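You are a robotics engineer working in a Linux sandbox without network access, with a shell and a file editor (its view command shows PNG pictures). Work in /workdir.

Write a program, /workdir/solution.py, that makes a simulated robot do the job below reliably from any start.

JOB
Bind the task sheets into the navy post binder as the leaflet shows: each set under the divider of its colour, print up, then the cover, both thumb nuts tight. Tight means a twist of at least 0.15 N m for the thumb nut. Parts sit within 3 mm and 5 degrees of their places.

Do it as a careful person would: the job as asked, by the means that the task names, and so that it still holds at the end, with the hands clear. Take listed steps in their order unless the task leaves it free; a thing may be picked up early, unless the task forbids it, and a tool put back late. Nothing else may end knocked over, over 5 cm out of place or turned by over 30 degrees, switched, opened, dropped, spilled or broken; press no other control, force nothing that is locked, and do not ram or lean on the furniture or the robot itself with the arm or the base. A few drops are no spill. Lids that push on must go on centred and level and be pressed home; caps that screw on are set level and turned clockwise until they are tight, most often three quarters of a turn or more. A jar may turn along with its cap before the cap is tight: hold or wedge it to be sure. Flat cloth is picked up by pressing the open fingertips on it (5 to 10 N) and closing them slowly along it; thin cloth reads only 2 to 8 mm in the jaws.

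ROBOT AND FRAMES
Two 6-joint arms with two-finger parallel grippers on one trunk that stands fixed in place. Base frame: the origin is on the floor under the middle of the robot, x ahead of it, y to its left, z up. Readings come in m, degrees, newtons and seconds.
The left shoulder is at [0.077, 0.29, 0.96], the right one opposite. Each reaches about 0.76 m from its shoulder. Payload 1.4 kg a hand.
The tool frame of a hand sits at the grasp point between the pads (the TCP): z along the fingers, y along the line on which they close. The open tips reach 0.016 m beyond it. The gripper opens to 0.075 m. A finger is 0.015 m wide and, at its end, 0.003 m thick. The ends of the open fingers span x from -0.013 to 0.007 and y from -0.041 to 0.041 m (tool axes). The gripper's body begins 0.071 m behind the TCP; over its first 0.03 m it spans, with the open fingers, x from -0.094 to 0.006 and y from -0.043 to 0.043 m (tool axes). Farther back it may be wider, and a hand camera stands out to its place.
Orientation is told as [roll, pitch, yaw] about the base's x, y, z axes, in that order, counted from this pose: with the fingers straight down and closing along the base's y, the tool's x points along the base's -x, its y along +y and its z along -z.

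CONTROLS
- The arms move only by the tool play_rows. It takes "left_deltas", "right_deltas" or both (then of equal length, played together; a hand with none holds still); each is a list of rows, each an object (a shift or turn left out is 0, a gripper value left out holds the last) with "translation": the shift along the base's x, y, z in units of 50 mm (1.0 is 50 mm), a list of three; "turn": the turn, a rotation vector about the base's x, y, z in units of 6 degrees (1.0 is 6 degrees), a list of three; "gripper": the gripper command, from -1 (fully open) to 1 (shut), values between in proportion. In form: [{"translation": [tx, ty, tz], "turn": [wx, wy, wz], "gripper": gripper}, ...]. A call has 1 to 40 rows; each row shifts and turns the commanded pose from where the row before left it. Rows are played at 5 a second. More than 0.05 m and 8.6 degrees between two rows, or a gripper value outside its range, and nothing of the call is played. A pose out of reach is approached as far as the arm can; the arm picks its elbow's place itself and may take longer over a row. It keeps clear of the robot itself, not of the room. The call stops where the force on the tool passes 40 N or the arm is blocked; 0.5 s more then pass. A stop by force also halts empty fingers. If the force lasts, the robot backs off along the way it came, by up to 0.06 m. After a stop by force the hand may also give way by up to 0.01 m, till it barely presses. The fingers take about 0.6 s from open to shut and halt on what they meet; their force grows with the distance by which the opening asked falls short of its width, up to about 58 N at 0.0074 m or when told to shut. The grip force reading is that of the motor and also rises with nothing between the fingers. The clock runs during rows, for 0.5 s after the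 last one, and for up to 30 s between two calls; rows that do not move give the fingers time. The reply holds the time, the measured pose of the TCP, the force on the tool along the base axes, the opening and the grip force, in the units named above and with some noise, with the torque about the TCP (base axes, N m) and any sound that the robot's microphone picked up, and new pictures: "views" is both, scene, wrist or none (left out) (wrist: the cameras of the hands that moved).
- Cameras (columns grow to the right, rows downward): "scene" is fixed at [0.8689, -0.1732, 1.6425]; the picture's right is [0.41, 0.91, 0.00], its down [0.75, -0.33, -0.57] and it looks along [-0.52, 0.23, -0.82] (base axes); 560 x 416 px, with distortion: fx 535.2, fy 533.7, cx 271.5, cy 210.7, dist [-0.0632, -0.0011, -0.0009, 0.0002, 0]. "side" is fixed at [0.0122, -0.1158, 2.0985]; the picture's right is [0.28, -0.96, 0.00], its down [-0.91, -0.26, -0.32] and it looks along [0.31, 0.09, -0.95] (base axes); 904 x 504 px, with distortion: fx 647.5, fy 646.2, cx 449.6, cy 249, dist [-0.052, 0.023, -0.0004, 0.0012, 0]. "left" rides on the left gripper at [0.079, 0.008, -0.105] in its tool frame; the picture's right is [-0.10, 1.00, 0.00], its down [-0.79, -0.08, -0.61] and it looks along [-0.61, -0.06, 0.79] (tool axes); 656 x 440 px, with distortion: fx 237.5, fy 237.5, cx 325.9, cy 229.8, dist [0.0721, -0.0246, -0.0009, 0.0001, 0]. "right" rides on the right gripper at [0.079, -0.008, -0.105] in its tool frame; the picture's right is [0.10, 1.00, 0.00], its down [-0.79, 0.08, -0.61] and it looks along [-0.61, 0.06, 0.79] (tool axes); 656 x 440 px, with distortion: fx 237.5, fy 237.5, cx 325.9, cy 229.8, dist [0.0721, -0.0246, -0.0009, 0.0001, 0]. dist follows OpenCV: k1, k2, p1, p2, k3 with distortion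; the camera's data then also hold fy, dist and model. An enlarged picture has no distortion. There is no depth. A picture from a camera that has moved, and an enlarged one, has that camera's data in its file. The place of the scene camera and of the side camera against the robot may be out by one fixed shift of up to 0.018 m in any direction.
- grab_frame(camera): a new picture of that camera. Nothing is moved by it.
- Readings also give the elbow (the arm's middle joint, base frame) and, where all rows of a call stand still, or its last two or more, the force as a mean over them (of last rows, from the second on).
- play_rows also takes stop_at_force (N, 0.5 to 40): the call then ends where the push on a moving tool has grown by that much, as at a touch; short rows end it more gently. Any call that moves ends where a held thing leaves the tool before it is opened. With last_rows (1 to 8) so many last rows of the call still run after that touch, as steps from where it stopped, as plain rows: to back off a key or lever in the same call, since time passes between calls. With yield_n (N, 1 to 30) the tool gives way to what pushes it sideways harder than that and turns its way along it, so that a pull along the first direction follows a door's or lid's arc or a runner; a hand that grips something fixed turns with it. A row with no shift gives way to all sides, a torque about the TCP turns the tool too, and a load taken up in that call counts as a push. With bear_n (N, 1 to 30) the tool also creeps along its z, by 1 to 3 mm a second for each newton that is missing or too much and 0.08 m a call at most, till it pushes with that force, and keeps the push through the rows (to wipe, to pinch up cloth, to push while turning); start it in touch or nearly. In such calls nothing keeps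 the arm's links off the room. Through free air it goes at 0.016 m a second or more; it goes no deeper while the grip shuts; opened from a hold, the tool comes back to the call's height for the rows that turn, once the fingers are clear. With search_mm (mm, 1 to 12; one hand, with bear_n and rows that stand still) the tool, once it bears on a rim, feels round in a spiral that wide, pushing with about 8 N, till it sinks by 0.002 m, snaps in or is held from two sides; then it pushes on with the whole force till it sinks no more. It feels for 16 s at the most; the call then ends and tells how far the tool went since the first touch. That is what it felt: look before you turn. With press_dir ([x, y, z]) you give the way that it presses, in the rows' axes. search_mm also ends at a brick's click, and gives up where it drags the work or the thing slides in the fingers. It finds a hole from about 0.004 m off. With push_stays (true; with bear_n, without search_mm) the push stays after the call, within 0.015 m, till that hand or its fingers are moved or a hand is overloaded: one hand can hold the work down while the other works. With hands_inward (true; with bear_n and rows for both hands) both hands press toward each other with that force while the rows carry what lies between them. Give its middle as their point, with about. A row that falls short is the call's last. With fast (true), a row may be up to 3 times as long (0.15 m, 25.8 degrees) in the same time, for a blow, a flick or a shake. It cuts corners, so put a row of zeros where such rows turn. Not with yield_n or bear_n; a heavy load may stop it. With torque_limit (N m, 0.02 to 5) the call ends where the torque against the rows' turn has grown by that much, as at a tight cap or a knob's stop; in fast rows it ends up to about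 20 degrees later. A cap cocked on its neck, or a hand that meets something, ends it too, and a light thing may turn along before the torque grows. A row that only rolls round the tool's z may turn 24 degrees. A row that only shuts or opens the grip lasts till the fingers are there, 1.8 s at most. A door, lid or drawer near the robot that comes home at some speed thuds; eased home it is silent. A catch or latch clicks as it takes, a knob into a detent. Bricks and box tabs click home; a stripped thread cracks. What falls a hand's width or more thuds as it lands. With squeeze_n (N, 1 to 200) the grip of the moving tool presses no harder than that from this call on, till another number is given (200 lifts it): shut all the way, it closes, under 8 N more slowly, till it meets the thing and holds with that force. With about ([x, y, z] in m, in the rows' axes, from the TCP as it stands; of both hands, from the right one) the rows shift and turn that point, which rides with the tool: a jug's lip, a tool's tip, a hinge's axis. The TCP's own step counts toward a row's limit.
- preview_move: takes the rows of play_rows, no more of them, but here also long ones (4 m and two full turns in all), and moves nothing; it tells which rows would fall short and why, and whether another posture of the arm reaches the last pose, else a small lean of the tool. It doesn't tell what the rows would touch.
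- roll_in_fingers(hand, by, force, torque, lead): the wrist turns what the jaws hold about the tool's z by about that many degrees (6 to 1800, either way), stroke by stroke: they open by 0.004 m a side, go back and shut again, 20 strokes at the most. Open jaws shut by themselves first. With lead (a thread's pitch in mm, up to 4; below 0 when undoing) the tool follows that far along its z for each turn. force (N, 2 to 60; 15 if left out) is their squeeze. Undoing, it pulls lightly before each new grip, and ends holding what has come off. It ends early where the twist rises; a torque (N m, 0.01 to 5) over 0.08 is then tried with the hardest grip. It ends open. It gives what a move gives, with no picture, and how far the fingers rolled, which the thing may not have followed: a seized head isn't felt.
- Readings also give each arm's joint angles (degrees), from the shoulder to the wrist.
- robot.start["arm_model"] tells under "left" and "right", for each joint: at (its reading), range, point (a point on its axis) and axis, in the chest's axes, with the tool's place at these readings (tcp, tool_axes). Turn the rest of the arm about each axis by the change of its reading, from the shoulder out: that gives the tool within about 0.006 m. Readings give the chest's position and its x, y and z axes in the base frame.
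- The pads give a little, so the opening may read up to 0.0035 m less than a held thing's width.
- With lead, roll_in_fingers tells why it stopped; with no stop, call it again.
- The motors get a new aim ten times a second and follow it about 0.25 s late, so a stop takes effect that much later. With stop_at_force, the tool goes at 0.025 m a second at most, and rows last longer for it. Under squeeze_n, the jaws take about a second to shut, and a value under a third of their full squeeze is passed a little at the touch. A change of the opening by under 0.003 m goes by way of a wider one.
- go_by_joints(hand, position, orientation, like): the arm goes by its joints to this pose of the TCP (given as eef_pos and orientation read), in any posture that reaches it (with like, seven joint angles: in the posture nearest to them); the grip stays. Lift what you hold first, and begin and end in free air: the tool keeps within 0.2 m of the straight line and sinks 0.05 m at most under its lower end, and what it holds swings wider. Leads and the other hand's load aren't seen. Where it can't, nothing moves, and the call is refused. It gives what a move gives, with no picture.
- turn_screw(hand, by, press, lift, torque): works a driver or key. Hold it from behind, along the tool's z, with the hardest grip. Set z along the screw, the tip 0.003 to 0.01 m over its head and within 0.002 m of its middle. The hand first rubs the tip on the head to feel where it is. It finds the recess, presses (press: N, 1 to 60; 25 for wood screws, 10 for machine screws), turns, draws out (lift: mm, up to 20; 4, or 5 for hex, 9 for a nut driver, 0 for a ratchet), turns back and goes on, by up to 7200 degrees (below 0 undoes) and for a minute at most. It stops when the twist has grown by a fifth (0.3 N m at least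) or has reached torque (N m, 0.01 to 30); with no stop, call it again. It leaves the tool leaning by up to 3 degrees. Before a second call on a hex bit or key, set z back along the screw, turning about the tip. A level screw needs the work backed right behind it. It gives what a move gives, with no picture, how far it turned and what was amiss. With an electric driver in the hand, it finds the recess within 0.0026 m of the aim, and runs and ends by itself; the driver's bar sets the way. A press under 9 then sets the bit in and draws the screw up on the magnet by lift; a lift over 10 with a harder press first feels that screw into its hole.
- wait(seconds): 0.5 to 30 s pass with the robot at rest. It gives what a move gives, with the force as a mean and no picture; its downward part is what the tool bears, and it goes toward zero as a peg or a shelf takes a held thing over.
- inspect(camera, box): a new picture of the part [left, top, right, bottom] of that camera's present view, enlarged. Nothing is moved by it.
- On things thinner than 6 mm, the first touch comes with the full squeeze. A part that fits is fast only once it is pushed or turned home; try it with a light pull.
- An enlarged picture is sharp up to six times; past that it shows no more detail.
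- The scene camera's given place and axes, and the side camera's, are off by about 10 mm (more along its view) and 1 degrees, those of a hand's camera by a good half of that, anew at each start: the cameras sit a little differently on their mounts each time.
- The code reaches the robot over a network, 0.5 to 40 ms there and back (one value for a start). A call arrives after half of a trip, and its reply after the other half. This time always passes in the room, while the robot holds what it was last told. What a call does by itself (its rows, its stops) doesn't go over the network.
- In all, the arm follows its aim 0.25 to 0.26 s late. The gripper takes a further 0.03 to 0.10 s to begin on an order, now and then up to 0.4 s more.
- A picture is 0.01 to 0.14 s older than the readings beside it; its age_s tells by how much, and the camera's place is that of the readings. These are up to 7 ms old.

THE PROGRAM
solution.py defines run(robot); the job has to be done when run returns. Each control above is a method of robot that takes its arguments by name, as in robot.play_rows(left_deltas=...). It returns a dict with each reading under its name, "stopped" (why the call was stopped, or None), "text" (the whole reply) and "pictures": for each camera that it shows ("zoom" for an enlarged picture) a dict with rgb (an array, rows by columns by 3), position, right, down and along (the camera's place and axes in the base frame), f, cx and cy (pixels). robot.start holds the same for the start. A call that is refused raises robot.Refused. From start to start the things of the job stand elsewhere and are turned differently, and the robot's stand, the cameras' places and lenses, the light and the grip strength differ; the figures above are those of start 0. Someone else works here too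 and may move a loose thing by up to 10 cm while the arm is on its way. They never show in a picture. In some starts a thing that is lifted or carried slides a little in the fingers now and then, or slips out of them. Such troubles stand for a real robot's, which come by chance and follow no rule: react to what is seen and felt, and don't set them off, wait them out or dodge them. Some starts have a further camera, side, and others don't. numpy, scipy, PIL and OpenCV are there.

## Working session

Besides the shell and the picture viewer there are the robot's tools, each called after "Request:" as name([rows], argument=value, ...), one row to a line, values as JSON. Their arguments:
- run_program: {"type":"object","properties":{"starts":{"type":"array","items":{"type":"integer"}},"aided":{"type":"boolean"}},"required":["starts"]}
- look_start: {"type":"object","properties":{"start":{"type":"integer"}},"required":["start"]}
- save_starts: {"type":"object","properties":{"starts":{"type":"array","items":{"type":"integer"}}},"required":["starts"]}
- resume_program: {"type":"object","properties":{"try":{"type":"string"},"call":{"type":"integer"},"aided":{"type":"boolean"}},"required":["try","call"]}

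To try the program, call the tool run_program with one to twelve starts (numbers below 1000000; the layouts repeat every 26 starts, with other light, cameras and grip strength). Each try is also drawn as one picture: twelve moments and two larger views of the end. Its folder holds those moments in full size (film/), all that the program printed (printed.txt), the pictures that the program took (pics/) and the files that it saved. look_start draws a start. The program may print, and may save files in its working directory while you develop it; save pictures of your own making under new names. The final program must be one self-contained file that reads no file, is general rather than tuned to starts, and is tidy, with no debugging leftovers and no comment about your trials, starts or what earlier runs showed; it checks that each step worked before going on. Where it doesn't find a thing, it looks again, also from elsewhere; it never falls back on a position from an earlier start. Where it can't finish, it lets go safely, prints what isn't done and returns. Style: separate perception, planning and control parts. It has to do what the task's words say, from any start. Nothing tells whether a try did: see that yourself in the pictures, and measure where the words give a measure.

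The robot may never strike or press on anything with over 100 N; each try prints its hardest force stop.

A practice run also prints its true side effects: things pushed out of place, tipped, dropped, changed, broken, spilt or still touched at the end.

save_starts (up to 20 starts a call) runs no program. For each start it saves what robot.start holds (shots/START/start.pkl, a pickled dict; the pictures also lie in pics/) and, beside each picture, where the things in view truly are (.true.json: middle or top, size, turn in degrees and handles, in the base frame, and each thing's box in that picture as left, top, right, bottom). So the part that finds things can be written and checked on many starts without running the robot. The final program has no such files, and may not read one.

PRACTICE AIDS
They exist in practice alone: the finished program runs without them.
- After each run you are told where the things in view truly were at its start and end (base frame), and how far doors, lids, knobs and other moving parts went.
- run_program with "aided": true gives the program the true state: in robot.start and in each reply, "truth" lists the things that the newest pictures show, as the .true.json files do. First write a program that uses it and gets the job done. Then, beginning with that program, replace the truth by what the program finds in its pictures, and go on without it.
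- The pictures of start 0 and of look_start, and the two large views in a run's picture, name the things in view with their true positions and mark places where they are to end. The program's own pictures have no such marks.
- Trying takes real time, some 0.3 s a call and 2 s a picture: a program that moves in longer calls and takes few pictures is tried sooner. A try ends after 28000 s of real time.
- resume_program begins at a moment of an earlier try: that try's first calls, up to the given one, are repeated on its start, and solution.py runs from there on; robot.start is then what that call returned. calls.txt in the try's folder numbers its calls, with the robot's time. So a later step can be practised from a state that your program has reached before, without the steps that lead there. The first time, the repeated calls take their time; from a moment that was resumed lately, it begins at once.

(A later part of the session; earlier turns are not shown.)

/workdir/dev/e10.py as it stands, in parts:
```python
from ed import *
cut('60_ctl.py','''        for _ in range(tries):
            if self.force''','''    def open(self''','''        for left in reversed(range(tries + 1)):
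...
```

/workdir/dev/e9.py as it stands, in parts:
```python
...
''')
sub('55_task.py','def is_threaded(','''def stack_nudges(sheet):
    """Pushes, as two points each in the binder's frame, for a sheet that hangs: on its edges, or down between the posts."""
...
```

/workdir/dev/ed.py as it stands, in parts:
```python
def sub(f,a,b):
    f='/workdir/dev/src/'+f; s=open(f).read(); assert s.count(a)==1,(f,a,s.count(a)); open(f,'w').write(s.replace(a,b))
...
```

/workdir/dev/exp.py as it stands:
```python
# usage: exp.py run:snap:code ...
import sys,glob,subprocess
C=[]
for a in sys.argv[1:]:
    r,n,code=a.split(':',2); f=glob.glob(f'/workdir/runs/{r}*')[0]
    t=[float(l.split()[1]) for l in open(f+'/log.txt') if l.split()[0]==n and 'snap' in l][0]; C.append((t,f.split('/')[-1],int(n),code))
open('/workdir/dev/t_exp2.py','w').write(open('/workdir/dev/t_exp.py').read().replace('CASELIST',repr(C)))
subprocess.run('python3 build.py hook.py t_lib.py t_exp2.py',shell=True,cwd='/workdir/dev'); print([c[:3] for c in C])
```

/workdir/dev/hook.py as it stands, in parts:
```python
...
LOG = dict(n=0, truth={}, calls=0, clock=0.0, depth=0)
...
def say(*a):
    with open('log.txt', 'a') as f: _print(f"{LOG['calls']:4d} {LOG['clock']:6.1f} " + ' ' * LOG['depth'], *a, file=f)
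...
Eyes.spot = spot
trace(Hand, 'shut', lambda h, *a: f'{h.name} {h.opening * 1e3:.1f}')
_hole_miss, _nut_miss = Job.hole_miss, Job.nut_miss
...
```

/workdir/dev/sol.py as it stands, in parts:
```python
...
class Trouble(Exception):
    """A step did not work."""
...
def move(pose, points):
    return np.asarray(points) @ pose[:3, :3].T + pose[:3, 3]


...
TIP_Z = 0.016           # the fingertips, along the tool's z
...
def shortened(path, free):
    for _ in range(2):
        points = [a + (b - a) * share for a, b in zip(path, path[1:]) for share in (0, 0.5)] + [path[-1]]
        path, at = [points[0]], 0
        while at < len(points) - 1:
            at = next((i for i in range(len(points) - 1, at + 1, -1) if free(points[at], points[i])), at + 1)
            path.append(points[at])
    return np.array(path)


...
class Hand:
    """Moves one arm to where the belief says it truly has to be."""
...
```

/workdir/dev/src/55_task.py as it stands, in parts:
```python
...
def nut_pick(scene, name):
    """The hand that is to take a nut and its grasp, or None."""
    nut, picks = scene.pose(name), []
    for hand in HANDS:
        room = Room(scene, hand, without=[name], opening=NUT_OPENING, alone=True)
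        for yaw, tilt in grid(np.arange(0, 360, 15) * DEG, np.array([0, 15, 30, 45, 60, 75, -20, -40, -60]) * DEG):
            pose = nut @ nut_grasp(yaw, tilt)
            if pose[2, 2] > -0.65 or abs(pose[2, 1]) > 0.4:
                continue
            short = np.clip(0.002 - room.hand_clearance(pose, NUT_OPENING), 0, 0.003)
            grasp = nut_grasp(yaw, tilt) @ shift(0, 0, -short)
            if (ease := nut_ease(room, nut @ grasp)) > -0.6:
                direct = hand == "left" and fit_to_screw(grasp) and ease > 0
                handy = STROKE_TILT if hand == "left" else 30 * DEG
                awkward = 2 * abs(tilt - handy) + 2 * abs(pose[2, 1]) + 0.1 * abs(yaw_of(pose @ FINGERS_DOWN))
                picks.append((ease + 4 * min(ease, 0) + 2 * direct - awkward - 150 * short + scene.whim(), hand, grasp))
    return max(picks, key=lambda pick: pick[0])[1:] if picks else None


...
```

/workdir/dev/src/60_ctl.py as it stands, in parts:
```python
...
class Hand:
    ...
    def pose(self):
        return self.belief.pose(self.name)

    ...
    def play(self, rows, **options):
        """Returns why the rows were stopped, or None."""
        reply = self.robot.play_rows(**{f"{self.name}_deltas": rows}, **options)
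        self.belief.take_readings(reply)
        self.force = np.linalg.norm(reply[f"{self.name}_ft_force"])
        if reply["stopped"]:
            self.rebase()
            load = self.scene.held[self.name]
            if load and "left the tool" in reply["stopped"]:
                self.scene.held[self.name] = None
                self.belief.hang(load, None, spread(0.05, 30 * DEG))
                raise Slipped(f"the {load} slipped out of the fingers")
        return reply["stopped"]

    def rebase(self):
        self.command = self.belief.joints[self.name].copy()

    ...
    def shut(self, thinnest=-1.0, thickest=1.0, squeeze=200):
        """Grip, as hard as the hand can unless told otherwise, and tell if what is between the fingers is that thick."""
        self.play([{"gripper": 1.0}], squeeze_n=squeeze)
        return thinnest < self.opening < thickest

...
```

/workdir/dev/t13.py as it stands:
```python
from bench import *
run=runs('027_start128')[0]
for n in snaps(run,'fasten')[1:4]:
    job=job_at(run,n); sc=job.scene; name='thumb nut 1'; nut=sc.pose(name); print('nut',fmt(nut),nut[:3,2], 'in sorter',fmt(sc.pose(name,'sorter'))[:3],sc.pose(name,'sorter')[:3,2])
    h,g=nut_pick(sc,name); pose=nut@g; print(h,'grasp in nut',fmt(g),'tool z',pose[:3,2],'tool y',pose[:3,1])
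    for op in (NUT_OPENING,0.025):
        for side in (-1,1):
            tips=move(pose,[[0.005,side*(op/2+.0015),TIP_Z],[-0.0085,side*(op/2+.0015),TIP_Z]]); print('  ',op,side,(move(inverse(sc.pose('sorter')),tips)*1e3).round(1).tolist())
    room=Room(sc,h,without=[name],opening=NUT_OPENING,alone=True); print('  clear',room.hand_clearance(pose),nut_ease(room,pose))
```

View /workdir/out/a.jpg

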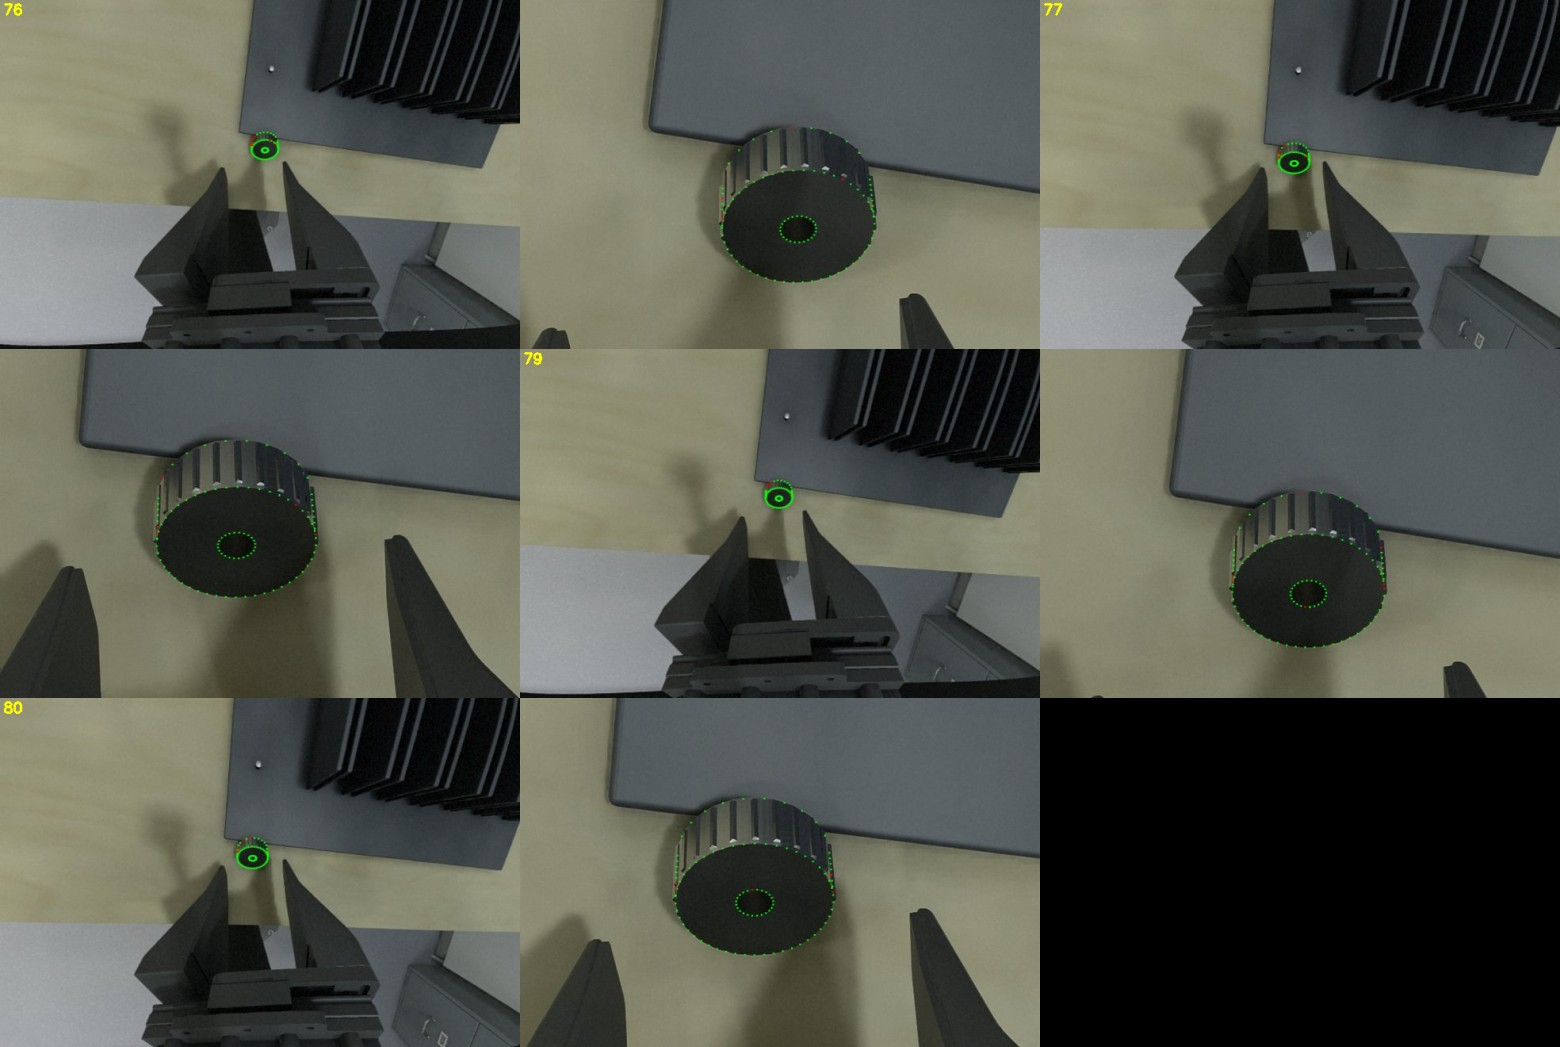

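```bash
cd /workdir/dev; export OMP_NUM_THREADS=1 OPENBLAS_NUM_THREADS=1; python3 build.py; sed -i 's/room.hand_clearance(pose)/room.hand_clearance(pose,NUT_OPENING),room.hand_clearance(pose,0.025)/' t13.py; python3 t13.py; cat src/10_kin.py | sed -n 70,134p; sed -n 1,40p ../runs/029_start128/printed.txt
```

```text
nut [340.07  12.28 759.64 -60.64   1.74 169.06] [-0.64  0.02  0.77] in sorter [-114.33  110.31    9.75] [-0.64 -0.01  0.77]
left grasp in nut [ -3.38  -0.91  15.07 -21.55 163.69   2.84] tool z [ 0.42 -0.09 -0.9 ] tool y [ 0.19 -0.97  0.18]
   0.042 -1 [[-115.4, 133.1, 7.0], [-127.2, 129.2, 1.7]]
   0.042 1 [[-105.0, 90.0, 15.0], [-116.8, 86.2, 9.8]]
   0.025 -1 [[-113.4, 124.9, 8.5], [-125.2, 121.1, 3.2]]
   0.025 1 [[-106.9, 98.2, 13.5], [-118.8, 94.3, 8.2]]
  clear 0.0019000151938464178 0.0034288405025791908 0.5240045603753527
nut [341.86  12.95 758.7  -60.65   2.14 168.95] [-0.64  0.03  0.77] in sorter [-111.89  110.47    8.72] [-0.64 -0.01  0.77]
left grasp in nut [ -3.64  -0.98  16.06 -21.55 163.69   2.84] tool z [ 0.42 -0.09 -0.9 ] tool y [ 0.18 -0.97  0.18]
   0.042 -1 [[-113.3, 133.3, 6.8], [-125.1, 129.5, 1.5]]
   0.042 1 [[-103.1, 90.3, 15.0], [-114.9, 86.4, 9.7]]
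   0.025 -1 [[-111.4, 125.2, 8.4], [-123.2, 121.3, 3.1]]
   0.025 1 [[-105.0, 98.4, 13.5], [-116.8, 94.6, 8.2]]
  clear 0.0018000907681521312 0.00335983372819282 0.4683614473248717
nut [341.95  18.89 760.22 -60.89   2.62 168.73] [-0.64  0.03  0.77] in sorter [-111.52  116.08   10.19] [-0.64  0.    0.77]
left grasp in nut [ -3.29  -0.88  14.71 -21.55 163.69   2.84] tool z [ 0.42 -0.1  -0.9 ] tool y [ 0.18 -0.97  0.19]
   0.042 -1 [[-112.2, 138.8, 6.9], [-124.0, 135.0, 1.6]]
   0.042 1 [[-102.2, 95.7, 15.4], [-114.0, 92.0, 10.0]]
   0.025 -1 [[-110.3, 130.7, 8.5], [-122.1, 126.9, 3.2]]
   0.025 1 [[-104.1, 103.9, 13.8], [-115.9, 100.1, 8.4]]
  clear 0.001934612290980688 0.0035361044223042332 0.3636832505987923
        for _ in range(25):
            tool, points, axes = self.chain(joints)
            twist = cv2.Rodrigues(pose[:3, :3] @ tool[:3, :3].T)[0].ravel()
            error = np.r_[pose[:3, 3] - tool[:3, 3], 0.2 * twist]
            if np.linalg.norm(error) < 2e-5:
                return joints
            jacobian = np.vstack([np.cross(axes, tool[:3, 3] - points).T, 0.2 * axes.T])
            step = np.linalg.solve(jacobian.T @ jacobian + 1e-5 * np.eye(6), jacobian.T @ error)
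            joints = joints + step * min(1.0, 0.4 / np.abs(step).max())
        return None

    def _first_guess(self, pose):
        """Face the wrist point, then set the three wrist joints one after the other."""
        def angle(a, b, axis):
            return np.arctan2(np.cross(a, b) @ axis, a @ b - (a @ axis) * (b @ axis))

        wrist = [ROLL_AXIS_X, 0, WRIST_Z]
        joints = np.r_[self.zero[0], np.array([50, 90, 0, 90, 0]) * DEG]
        joints[0] += angle(move(self.tool, wrist) - self.points[0], move(pose, wrist) - self.points[0], self.axes[0])
        for joint, column in ((3, 2), (4, 2), (5, 0)):
            tool, _, axes = self.chain(joints)
            joints[joint] += angle(tool[:3, column], pose[:3, column], axes[joint])
        return joints


@functools.lru_cache
def hand_balls(opening):
    """Balls (x, y, z, radius) that cover the gripper, in the tool's frame; the camera is apart."""
    balls = [(ROLL_AXIS_X, 0, z, 0.031) for z in (-0.115, -0.14, -0.165, -0.19)]
    balls += [(x, y, -0.086, 0.015) for x in (-0.082, -0.057, -0.032, -0.007) for y in (-0.031, 0, 0.031)]
    for side in (-1, 1):
        for z, thickness, width in ((0.014, 0.004, 0.014), (0.005, 0.006, 0.021), (-0.005, 0.010, 0.028),
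                                    (-0.017, 0.015, 0.036), (-0.032, 0.021, 0.046), (-0.048, 0.028, 0.06),
                                    (-0.062, 0.032, 0.085)):
            radius = thickness / 2
            for x in np.linspace(0.005 - radius, min(0.005 - radius, 0.005 - width + radius), 3):
                balls.append((x, side * (opening / 2 + radius), z, radius))
    return np.array(balls)


CAMERA_BALLS = np.array([(0.086, 0, -0.114, 0.022), (0.05, 0, -0.125, 0.012), (0.015, 0, -0.135, 0.012)])


def sheet_balls(box, pose):
    points = grid(np.linspace(box[0][0], box[1][0], 8), np.linspace(box[0][1], box[1][1], 10), [0.0])
    return np.c_[move(pose, points), np.full(len(points), 3 * MM)]


def arm_balls(arm, joints, opening, load=None, camera=True):
    """Centres and radii of balls that cover an arm, and a load given in its tool's frame."""
    tool, points, axes = arm.chain(joints)
    local = np.vstack([hand_balls(opening)] + [CAMERA_BALLS] * camera + ([] if load is None else [load]))
    centres = local[:, :3] @ np.swapaxes(tool[..., :3, :3], -1, -2) + tool[..., None, :3, 3]
    shoulder, elbow, wrist, motor = (points[..., i, :] for i in (1, 2, 3, 4))
    along = unit(wrist - elbow)
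    bend = elbow + 0.06 * np.cross(along, axes[..., 2, :])
    links = [(shoulder + (elbow - shoulder) * s, 0.04) for s in (0.25, 0.45, 0.65, 0.85)]
    links += [(elbow, 0.05), (bend, 0.045), (wrist, 0.042), ((wrist + motor) / 2, 0.035)]
    links += [(bend + (wrist - bend) * s, 0.034) for s in (0.2, 0.36, 0.52, 0.68, 0.84)]
    joint = tool[..., :3, :3] @ np.array([ROLL_AXIS_X, 0, WRIST_Z]) + tool[..., :3, 3]
    links += [(joint + unit(motor - joint) * 0.055, 0.042)]
    return (np.concatenate([np.stack([c for c, _ in links], -2), centres], -2),
            np.r_[[r for _, r in links], local[:, 3]])


Trying again: the fingers missed the thumb nut.
clock 415.5
```

```bash
cd /workdir/dev; cat t_exp.py; cat t_lib.py; cat t_drop.py; cat build.py; sed -n 1,60p ../runs/029_start128/solution.py >/dev/null; tail -22 ../runs/029_start128/solution.py | cut -c1-260
```

```text
CASES = CASELIST
@guarded
def run(robot):
    global LIMIT, KEEP_ALL
    clock, folder, snap, code = min(CASES, key=lambda c: abs(c[0] - robot.start['clock']))
    job = resume(robot, folder, snap); LIMIT = robot.start['clock'] + 700; scene = job.scene
    try: exec(code, globals() | dict(job=job, scene=scene))
    except Trouble as t: print('Stopped', t)
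    _print('clock', LOG['clock'])

def truth(job,name,tag,hand='left'):
    LOG['truth'].pop(name,None); job.eyes.robot.grab_frame(camera='scene'); t=LOG['truth'].get(name,[{}])[-1]
    r=LOG['reply']; say('TRUTH',tag,[t.get(k) for k in ('centre','yaw','tilt')],'believed',fmt(job.scene.pose(name)@SHEET_NAMED[name].middle),'open',r[hand+'_opening'],'F',r[hand+'_ft_force'],'grip',r[hand+'_grip_force'],'tip',(move(job.hands[hand].pose,[0.005,0,TIP_Z])*1e3).round(1))
def resume(robot,folder,call,real=None):
    job=restore(Spy(robot),'/workdir/runs/'+folder,call); job.left.rebase(); job.right.rebase(); LOG['calls']=real or call; return job
def see(job,sheet,point=None):
    eyes=job.eyes; job.look_at(job.left,eyes.hint(sheet.name) if point is None else point,distance=0.3); _print('found',eyes.find_fallen('left',sheet),fmt(job.scene.pose(sheet.name))); truth(job,sheet.name,'seen')
def watch(job,sheet,*names):
    """truth after each of these Hand methods"""
    for n in names:
        def wrap_(n,f):
            def g(self,*a,**k):
                r=f(self,*a,**k); truth(job,sheet.name,n,self.name); return r
            setattr(Hand,n,g)
        wrap_(n,getattr(Hand,n))
def guarded(f):
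    def run(robot):
        try: f(robot)
        except Exception:
            import traceback; say(traceback.format_exc()); _print(traceback.format_exc().splitlines()[-1])
    return run

# forced drops: for each sheet, once, in the exit (0), the transit (1) or the threading (2+)
DROP = dict(plan={}, phase=None, rng=None, share=1.0)
_play, _take = Hand.play, Job.take_sheet
def play(self, rows, **options):
    name = self.scene.held[self.name]
    if self.name == 'right' and name in DROP['plan'] and 'translation' in rows[0]:
        phase, part = DROP['plan'][name]
        if phase > 0: DROP['plan'][name] = (phase - 1, part)
        else:
            del DROP['plan'][name]; k = min(len(rows) - 1, int(part * len(rows)))
            rows = [dict(r) for r in rows[:k + 3]]; rows[k]['gripper'] = 0.2
            _play(self, rows, **options); self.rebase(); self.scene.held[self.name] = None; self.belief.hang(name, None, spread(0.05, 30 * DEG))
            say('DROPPED at row', k, fmt(self.scene.pose(name) @ SHEET_NAMED[name].middle)); raise Slipped(f"the {name} was dropped on purpose")
    return _play(self, rows, **options)
Hand.play = play
def do(self):
    rng = np.random.default_rng(int(abs(self.eyes.robot.start['left_eef_pos'][0]) * 1e4) + SEED)
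    for s in SHEETS: DROP['plan'][s.name] = (int(rng.choice(PHASES)), rng.uniform(0.05, 0.9))
    say(DROP['plan'])
    self.persist(self.survey)
    for sheet in SHEETS: self.persist(self.bind_sheet, sheet, tries=4)
Job.do = do
SEED, PHASES, LIMIT = 0, [1, 1, 1, 1, 1, 1, 2, 4, 7], 2200
import glob,sys
src=''.join(open(f).read() for f in sorted(glob.glob('/workdir/dev/src/[0-9]*.py')))
open('/workdir/dev/sol.py','w').write(src.rstrip()+'\n')
tail=''.join(open(f'/workdir/dev/{a}').read() for a in sys.argv[1:] if a!='final')
if len(sys.argv)>1: open('/workdir/solution.py','w').write(src.rstrip()+'\n'+('\n\n'+tail if tail else ''))
    """truth after each of these Hand methods"""
    for n in names:
        def wrap_(n,f):
            def g(self,*a,**k):
                r=f(self,*a,**k); truth(job,sheet.name,n,self.name); return r
            setattr(Hand,n,g)
        wrap_(n,getattr(Hand,n))
def guarded(f):
    def run(robot):
        try: f(robot)
        except Exception:
            import traceback; say(traceback.format_exc()); _print(traceback.format_exc().splitlines()[-1])
    return run
CASES = [(358.7, '027_start135', 258, 'job.flatten(SHEETS[4])'), (367.1, '027_start128', 265, 'job.persist(job.fetch_nut)'), (416.0, '027_start131', 301, 'job.flatten(SHEETS[6]); job.persist(job.fasten,1)')]
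@guarded
def run(robot):
    global LIMIT, KEEP_ALL
    clock, folder, snap, code = min(CASES, key=lambda c: abs(c[0] - robot.start['clock']))
    job = resume(robot, folder, snap); LIMIT = robot.start['clock'] + 700; scene = job.scene
    try: exec(code, globals() | dict(job=job, scene=scene))
    except Trouble as t: print('Stopped', t)
    _print('clock', LOG['clock'])
```

```bash
cd /workdir/dev; cat >> t_lib.py <<'EOF'
def forces(job, hand='left', film=False):
    f=Hand.play
    def g(self,rows,**k):
        try: return f(self,rows,**k)
        finally:
            r=LOG['reply']; say('play',self.name,len(rows),'F',r[self.name+'_ft_force'],'T',r[self.name+'_wrist_torque'],'open',r[self.name+'_opening'],'grip',r[self.name+'_grip_force'],'tip',(move(self.pose,[0,0,TIP_Z])*1e3).round(1))
            if film:
                p=job.eyes.robot.inspect(camera=hand,box=[230,140,430,274])['pictures']['zoom']['rgb']; os.makedirs('m',exist_ok=True); cv2.imwrite(f"m/f{LOG['calls']}.jpg",np.asarray(p)[...,::-1])
    Hand.play=g
EOF
python3 exp.py "027_start128:265:forces(job,film=True); job.persist(job.fetch_nut,tries=1)"
```

```text
[(367.1, '027_start128', 265)]
```

Request:
resume_program(try="027_start128", call=265)

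```text
start 128: the program ran to its end; ended at 388 s after 22 calls; force stops 0; side effects: binder nut0 is still touched; picture: runs/031_start128/film.png
truly, at the start (base frame, m): navy post binder middle [0.427, 0.241, 0.767], turned -124.0 degrees; yellow task sheet set middle [0.447, -0.118, 0.83], turned -98.0 degrees; yellow divider middle [0.443, -0.21, 0.837], turned 88.0 degrees; pink task sheet set middle [0.444, -0.18, 0.83], turned -98.0 degrees; pink divider middle [0.45, -0.024, 0.837], turned 88.0 degrees; blue task sheet set middle [0.449, -0.056, 0.83], turned -98.0 degrees; blue divider middle [0.445, -0.148, 0.837], turned 88.0 degrees; navy binder cover middle [0.448, -0.087, 0.841], turned -97.0 degrees; thumb nut middle [0.34, 0.019, 0.76], turned -153.0 degrees; thumb nut middle [0.496, -0.284, 0.757], turned -73.0 degrees; highlighter cap middle [0.559, -0.361, 0.759], turned 178.0 degrees; desk sorter middle [0.447, -0.095, 0.776], turned -92.0 degrees; highlighter middle [0.562, -0.313, 0.759], turned 177.0 degrees; marker pen cap middle [0.604, -0.351, 0.759], turned 2.0 degrees; marker pen middle [0.602, -0.303, 0.759], turned 3.0 degrees
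truly, at the end (base frame, m): navy post binder middle [0.427, 0.382, 0.767], turned -104.0 degrees; yellow task sheet set middle [0.428, 0.387, 0.756], turned -104.0 degrees; yellow divider middle [0.426, 0.381, 0.759], turned -104.0 degrees; pink task sheet set middle [0.428, 0.387, 0.763], turned -104.0 degrees; pink divider middle [0.426, 0.38, 0.766], turned -104.0 degrees; navy binder cover middle [0.427, 0.382, 0.775], turned -104.0 degrees; thumb nut middle [0.338, 0.018, 0.796], turned -152.0 degrees; thumb nut middle [0.496, -0.284, 0.757], turned -73.0 degrees; desk sorter middle [0.447, -0.095, 0.776], turned -92.0 degrees; glue stick middle [0.59, -0.14, 0.793], turned -90.0 degrees; glue stick cap middle [0.59, -0.14, 0.831], turned -90.0 degrees; binder leaflet middle [0.68, 0.155, 0.883], turned -90.0 degrees; highlighter cap middle [0.559, -0.361, 0.759], turned 178.0 degrees; highlighter middle [0.562, -0.313, 0.759], turned 177.0 degrees; marker pen cap middle [0.604, -0.351, 0.759], turned 2.0 degrees; marker pen middle [0.602, -0.303, 0.759], turned 3.0 degrees
clock 387.9
```

```bash
cd /workdir/dev; cut -c1-220 ../runs/031_start128/log.txt | tail -32; ls ../runs/031_start128/m
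```

```text
 265  367.1  > fetch_nut
 265  367.1   > find_nut
 265  367.1    > nut_places
 265  367.1     = <generator object Job.nut_places at 0x7ff381c40af0> 
 265  367.1    > look_at left [0.403, -0.007, 0.761]
 266  370.6     play left 15 F [-0.2, 1.6, -0.2] T [-0.01, 0.08, -0.09] open 0.0262 grip 0.2 tip [370.8 -10.6 878.7]
 267  370.6     = True 
 268  370.6    m75 left sorter: True 0.98 0.97 212 d [ 3.  -0.1 -1.  -0.7  0.5 -0. ]
 269  370.6    found thumb nut 1 [341.   11.6 759.9] tilt 39
 269  370.6    = ('thumb nut 1', 'left', '.') 
 269  370.6   > pick_nut left thumb nut 1 .
 270  374.1    play left 1 F [0.1, 0.3, -0.6] T [0.02, 0.02, -0.02] open 0.0422 grip 0.0 tip [367.5 -13.4 880. ]
 272  381.6    play left 34 F [2.7, -2.7, -2.5] T [-0.02, 0.09, 0.08] open 0.0422 grip 0.0 tip [321.1  17.6 802. ]
 275  381.6    m76 left thumb nut 1: True 0.96 0.95 194 d [ 1.7  6.7  1.7  0.8  0.1 -0.2]
 276  383.3    play left 5 F [-3.1, 3.7, 2.0] T [0.04, 0.02, 0.02] open 0.0422 grip 0.1 tip [333.2  13.9 777.1]
 279  383.3    m77 left thumb nut 1: True 0.94 0.91 196 d [ 0.1 -0.6 -1.2  0.  -0.1  0.1]
 280  384.8    play left 3 F [-4.1, 4.5, 5.6] T [0.04, 0.07, 0.06] open 0.0422 grip 0.5 tip [340.8  12.3 759.5]
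 281  384.8    > shut 0.019 0.026
 282  386.3     play left 1 F [-1.2, 2.3, 4.0] T [-0.03, 0.07, -0.02] open 0.0232 grip 57.2 tip [341.4  11.4 758.6]
 283  386.3     = True left 23.2
 284  387.9    play left 5 F [-0.5, 0.7, -3.5] T [-0.06, -0.04, -0.02] open 0.0232 grip 57.4 tip [338.1   9.3 795.5]
 285  387.9    = True 
 287  387.9   m78 left thumb nut 1: True 0.98 0.94 124 d [ 0.7  0.   1.3  0.2 -0.7  0. ]
 287  387.9   = thumb nut 1 
75.jpg
76.jpg
77.jpg
78.jpg
f267.jpg
f271.jpg
f273.jpg
f277.jpg
f281.jpg
f283.jpg
f285.jpg
```

```bash
cd /workdir/dev; python3 - <<'EOF'
from ed import *
sub('60_ctl.py','''        reply = self.robot.play_rows(**{f"{self.name}_deltas": rows}, **options)
''','''        try:
            reply = self.robot.play_rows(**{f"{self.name}_deltas": rows}, **options)
        except self.robot.Refused as refusal:
            self.rebase()
            raise Trouble(f"the {self.name} arm refused a move: {refusal}") from None
''')
sub('60_ctl.py','''        self.play([{"gripper": 1.0}], squeeze_n=squeeze)
        return thinnest''','''        for _ in range(2):
            if not self.play([{"gripper": 1.0}], squeeze_n=squeeze):
                break
        return thinnest''')
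sub('55_task.py','2 * abs(tilt - handy) + 2 * abs(pose[2, 1])','2 * abs(tilt - handy) + 3 * abs(pose[2, 1])')
sub('hook.py',"f'{h.name} {h.opening * 1e3:.1f}')","f\"{h.name} {h.opening * 1e3:.1f} F {LOG['reply'][h.name + '_ft_force']}\")") if False else None
EOF
cat ed.py; sed -i "s/f'{h.name} {h.opening \* 1e3:.1f}')/f'{h.name} {h.opening * 1e3:.1f} F {h.force:.0f}')/" hook.py; grep -n "trace(Hand" hook.py; python3 build.py hook.py; rm -rf src_v6; cp -r src src_v6
```

```text
def sub(f,a,b):
    f='/workdir/dev/src/'+f; s=open(f).read(); assert s.count(a)==1,(f,a,s.count(a)); open(f,'w').write(s.replace(a,b))
def cut(f,a,b,new):
    """replace from the start of a up to (not including) b"""
    f='/workdir/dev/src/'+f; s=open(f).read(); assert s.count(a)==1,(f,a,s.count(a)); i=s.index(a); j=s.index(b,i+len(a)) if b else len(s); open(f,'w').write(s[:i]+new+s[j:])
77:trace(Hand, 'shut', lambda h, *a: f'{h.name} {h.opening * 1e3:.1f} F {h.force:.0f}')
```

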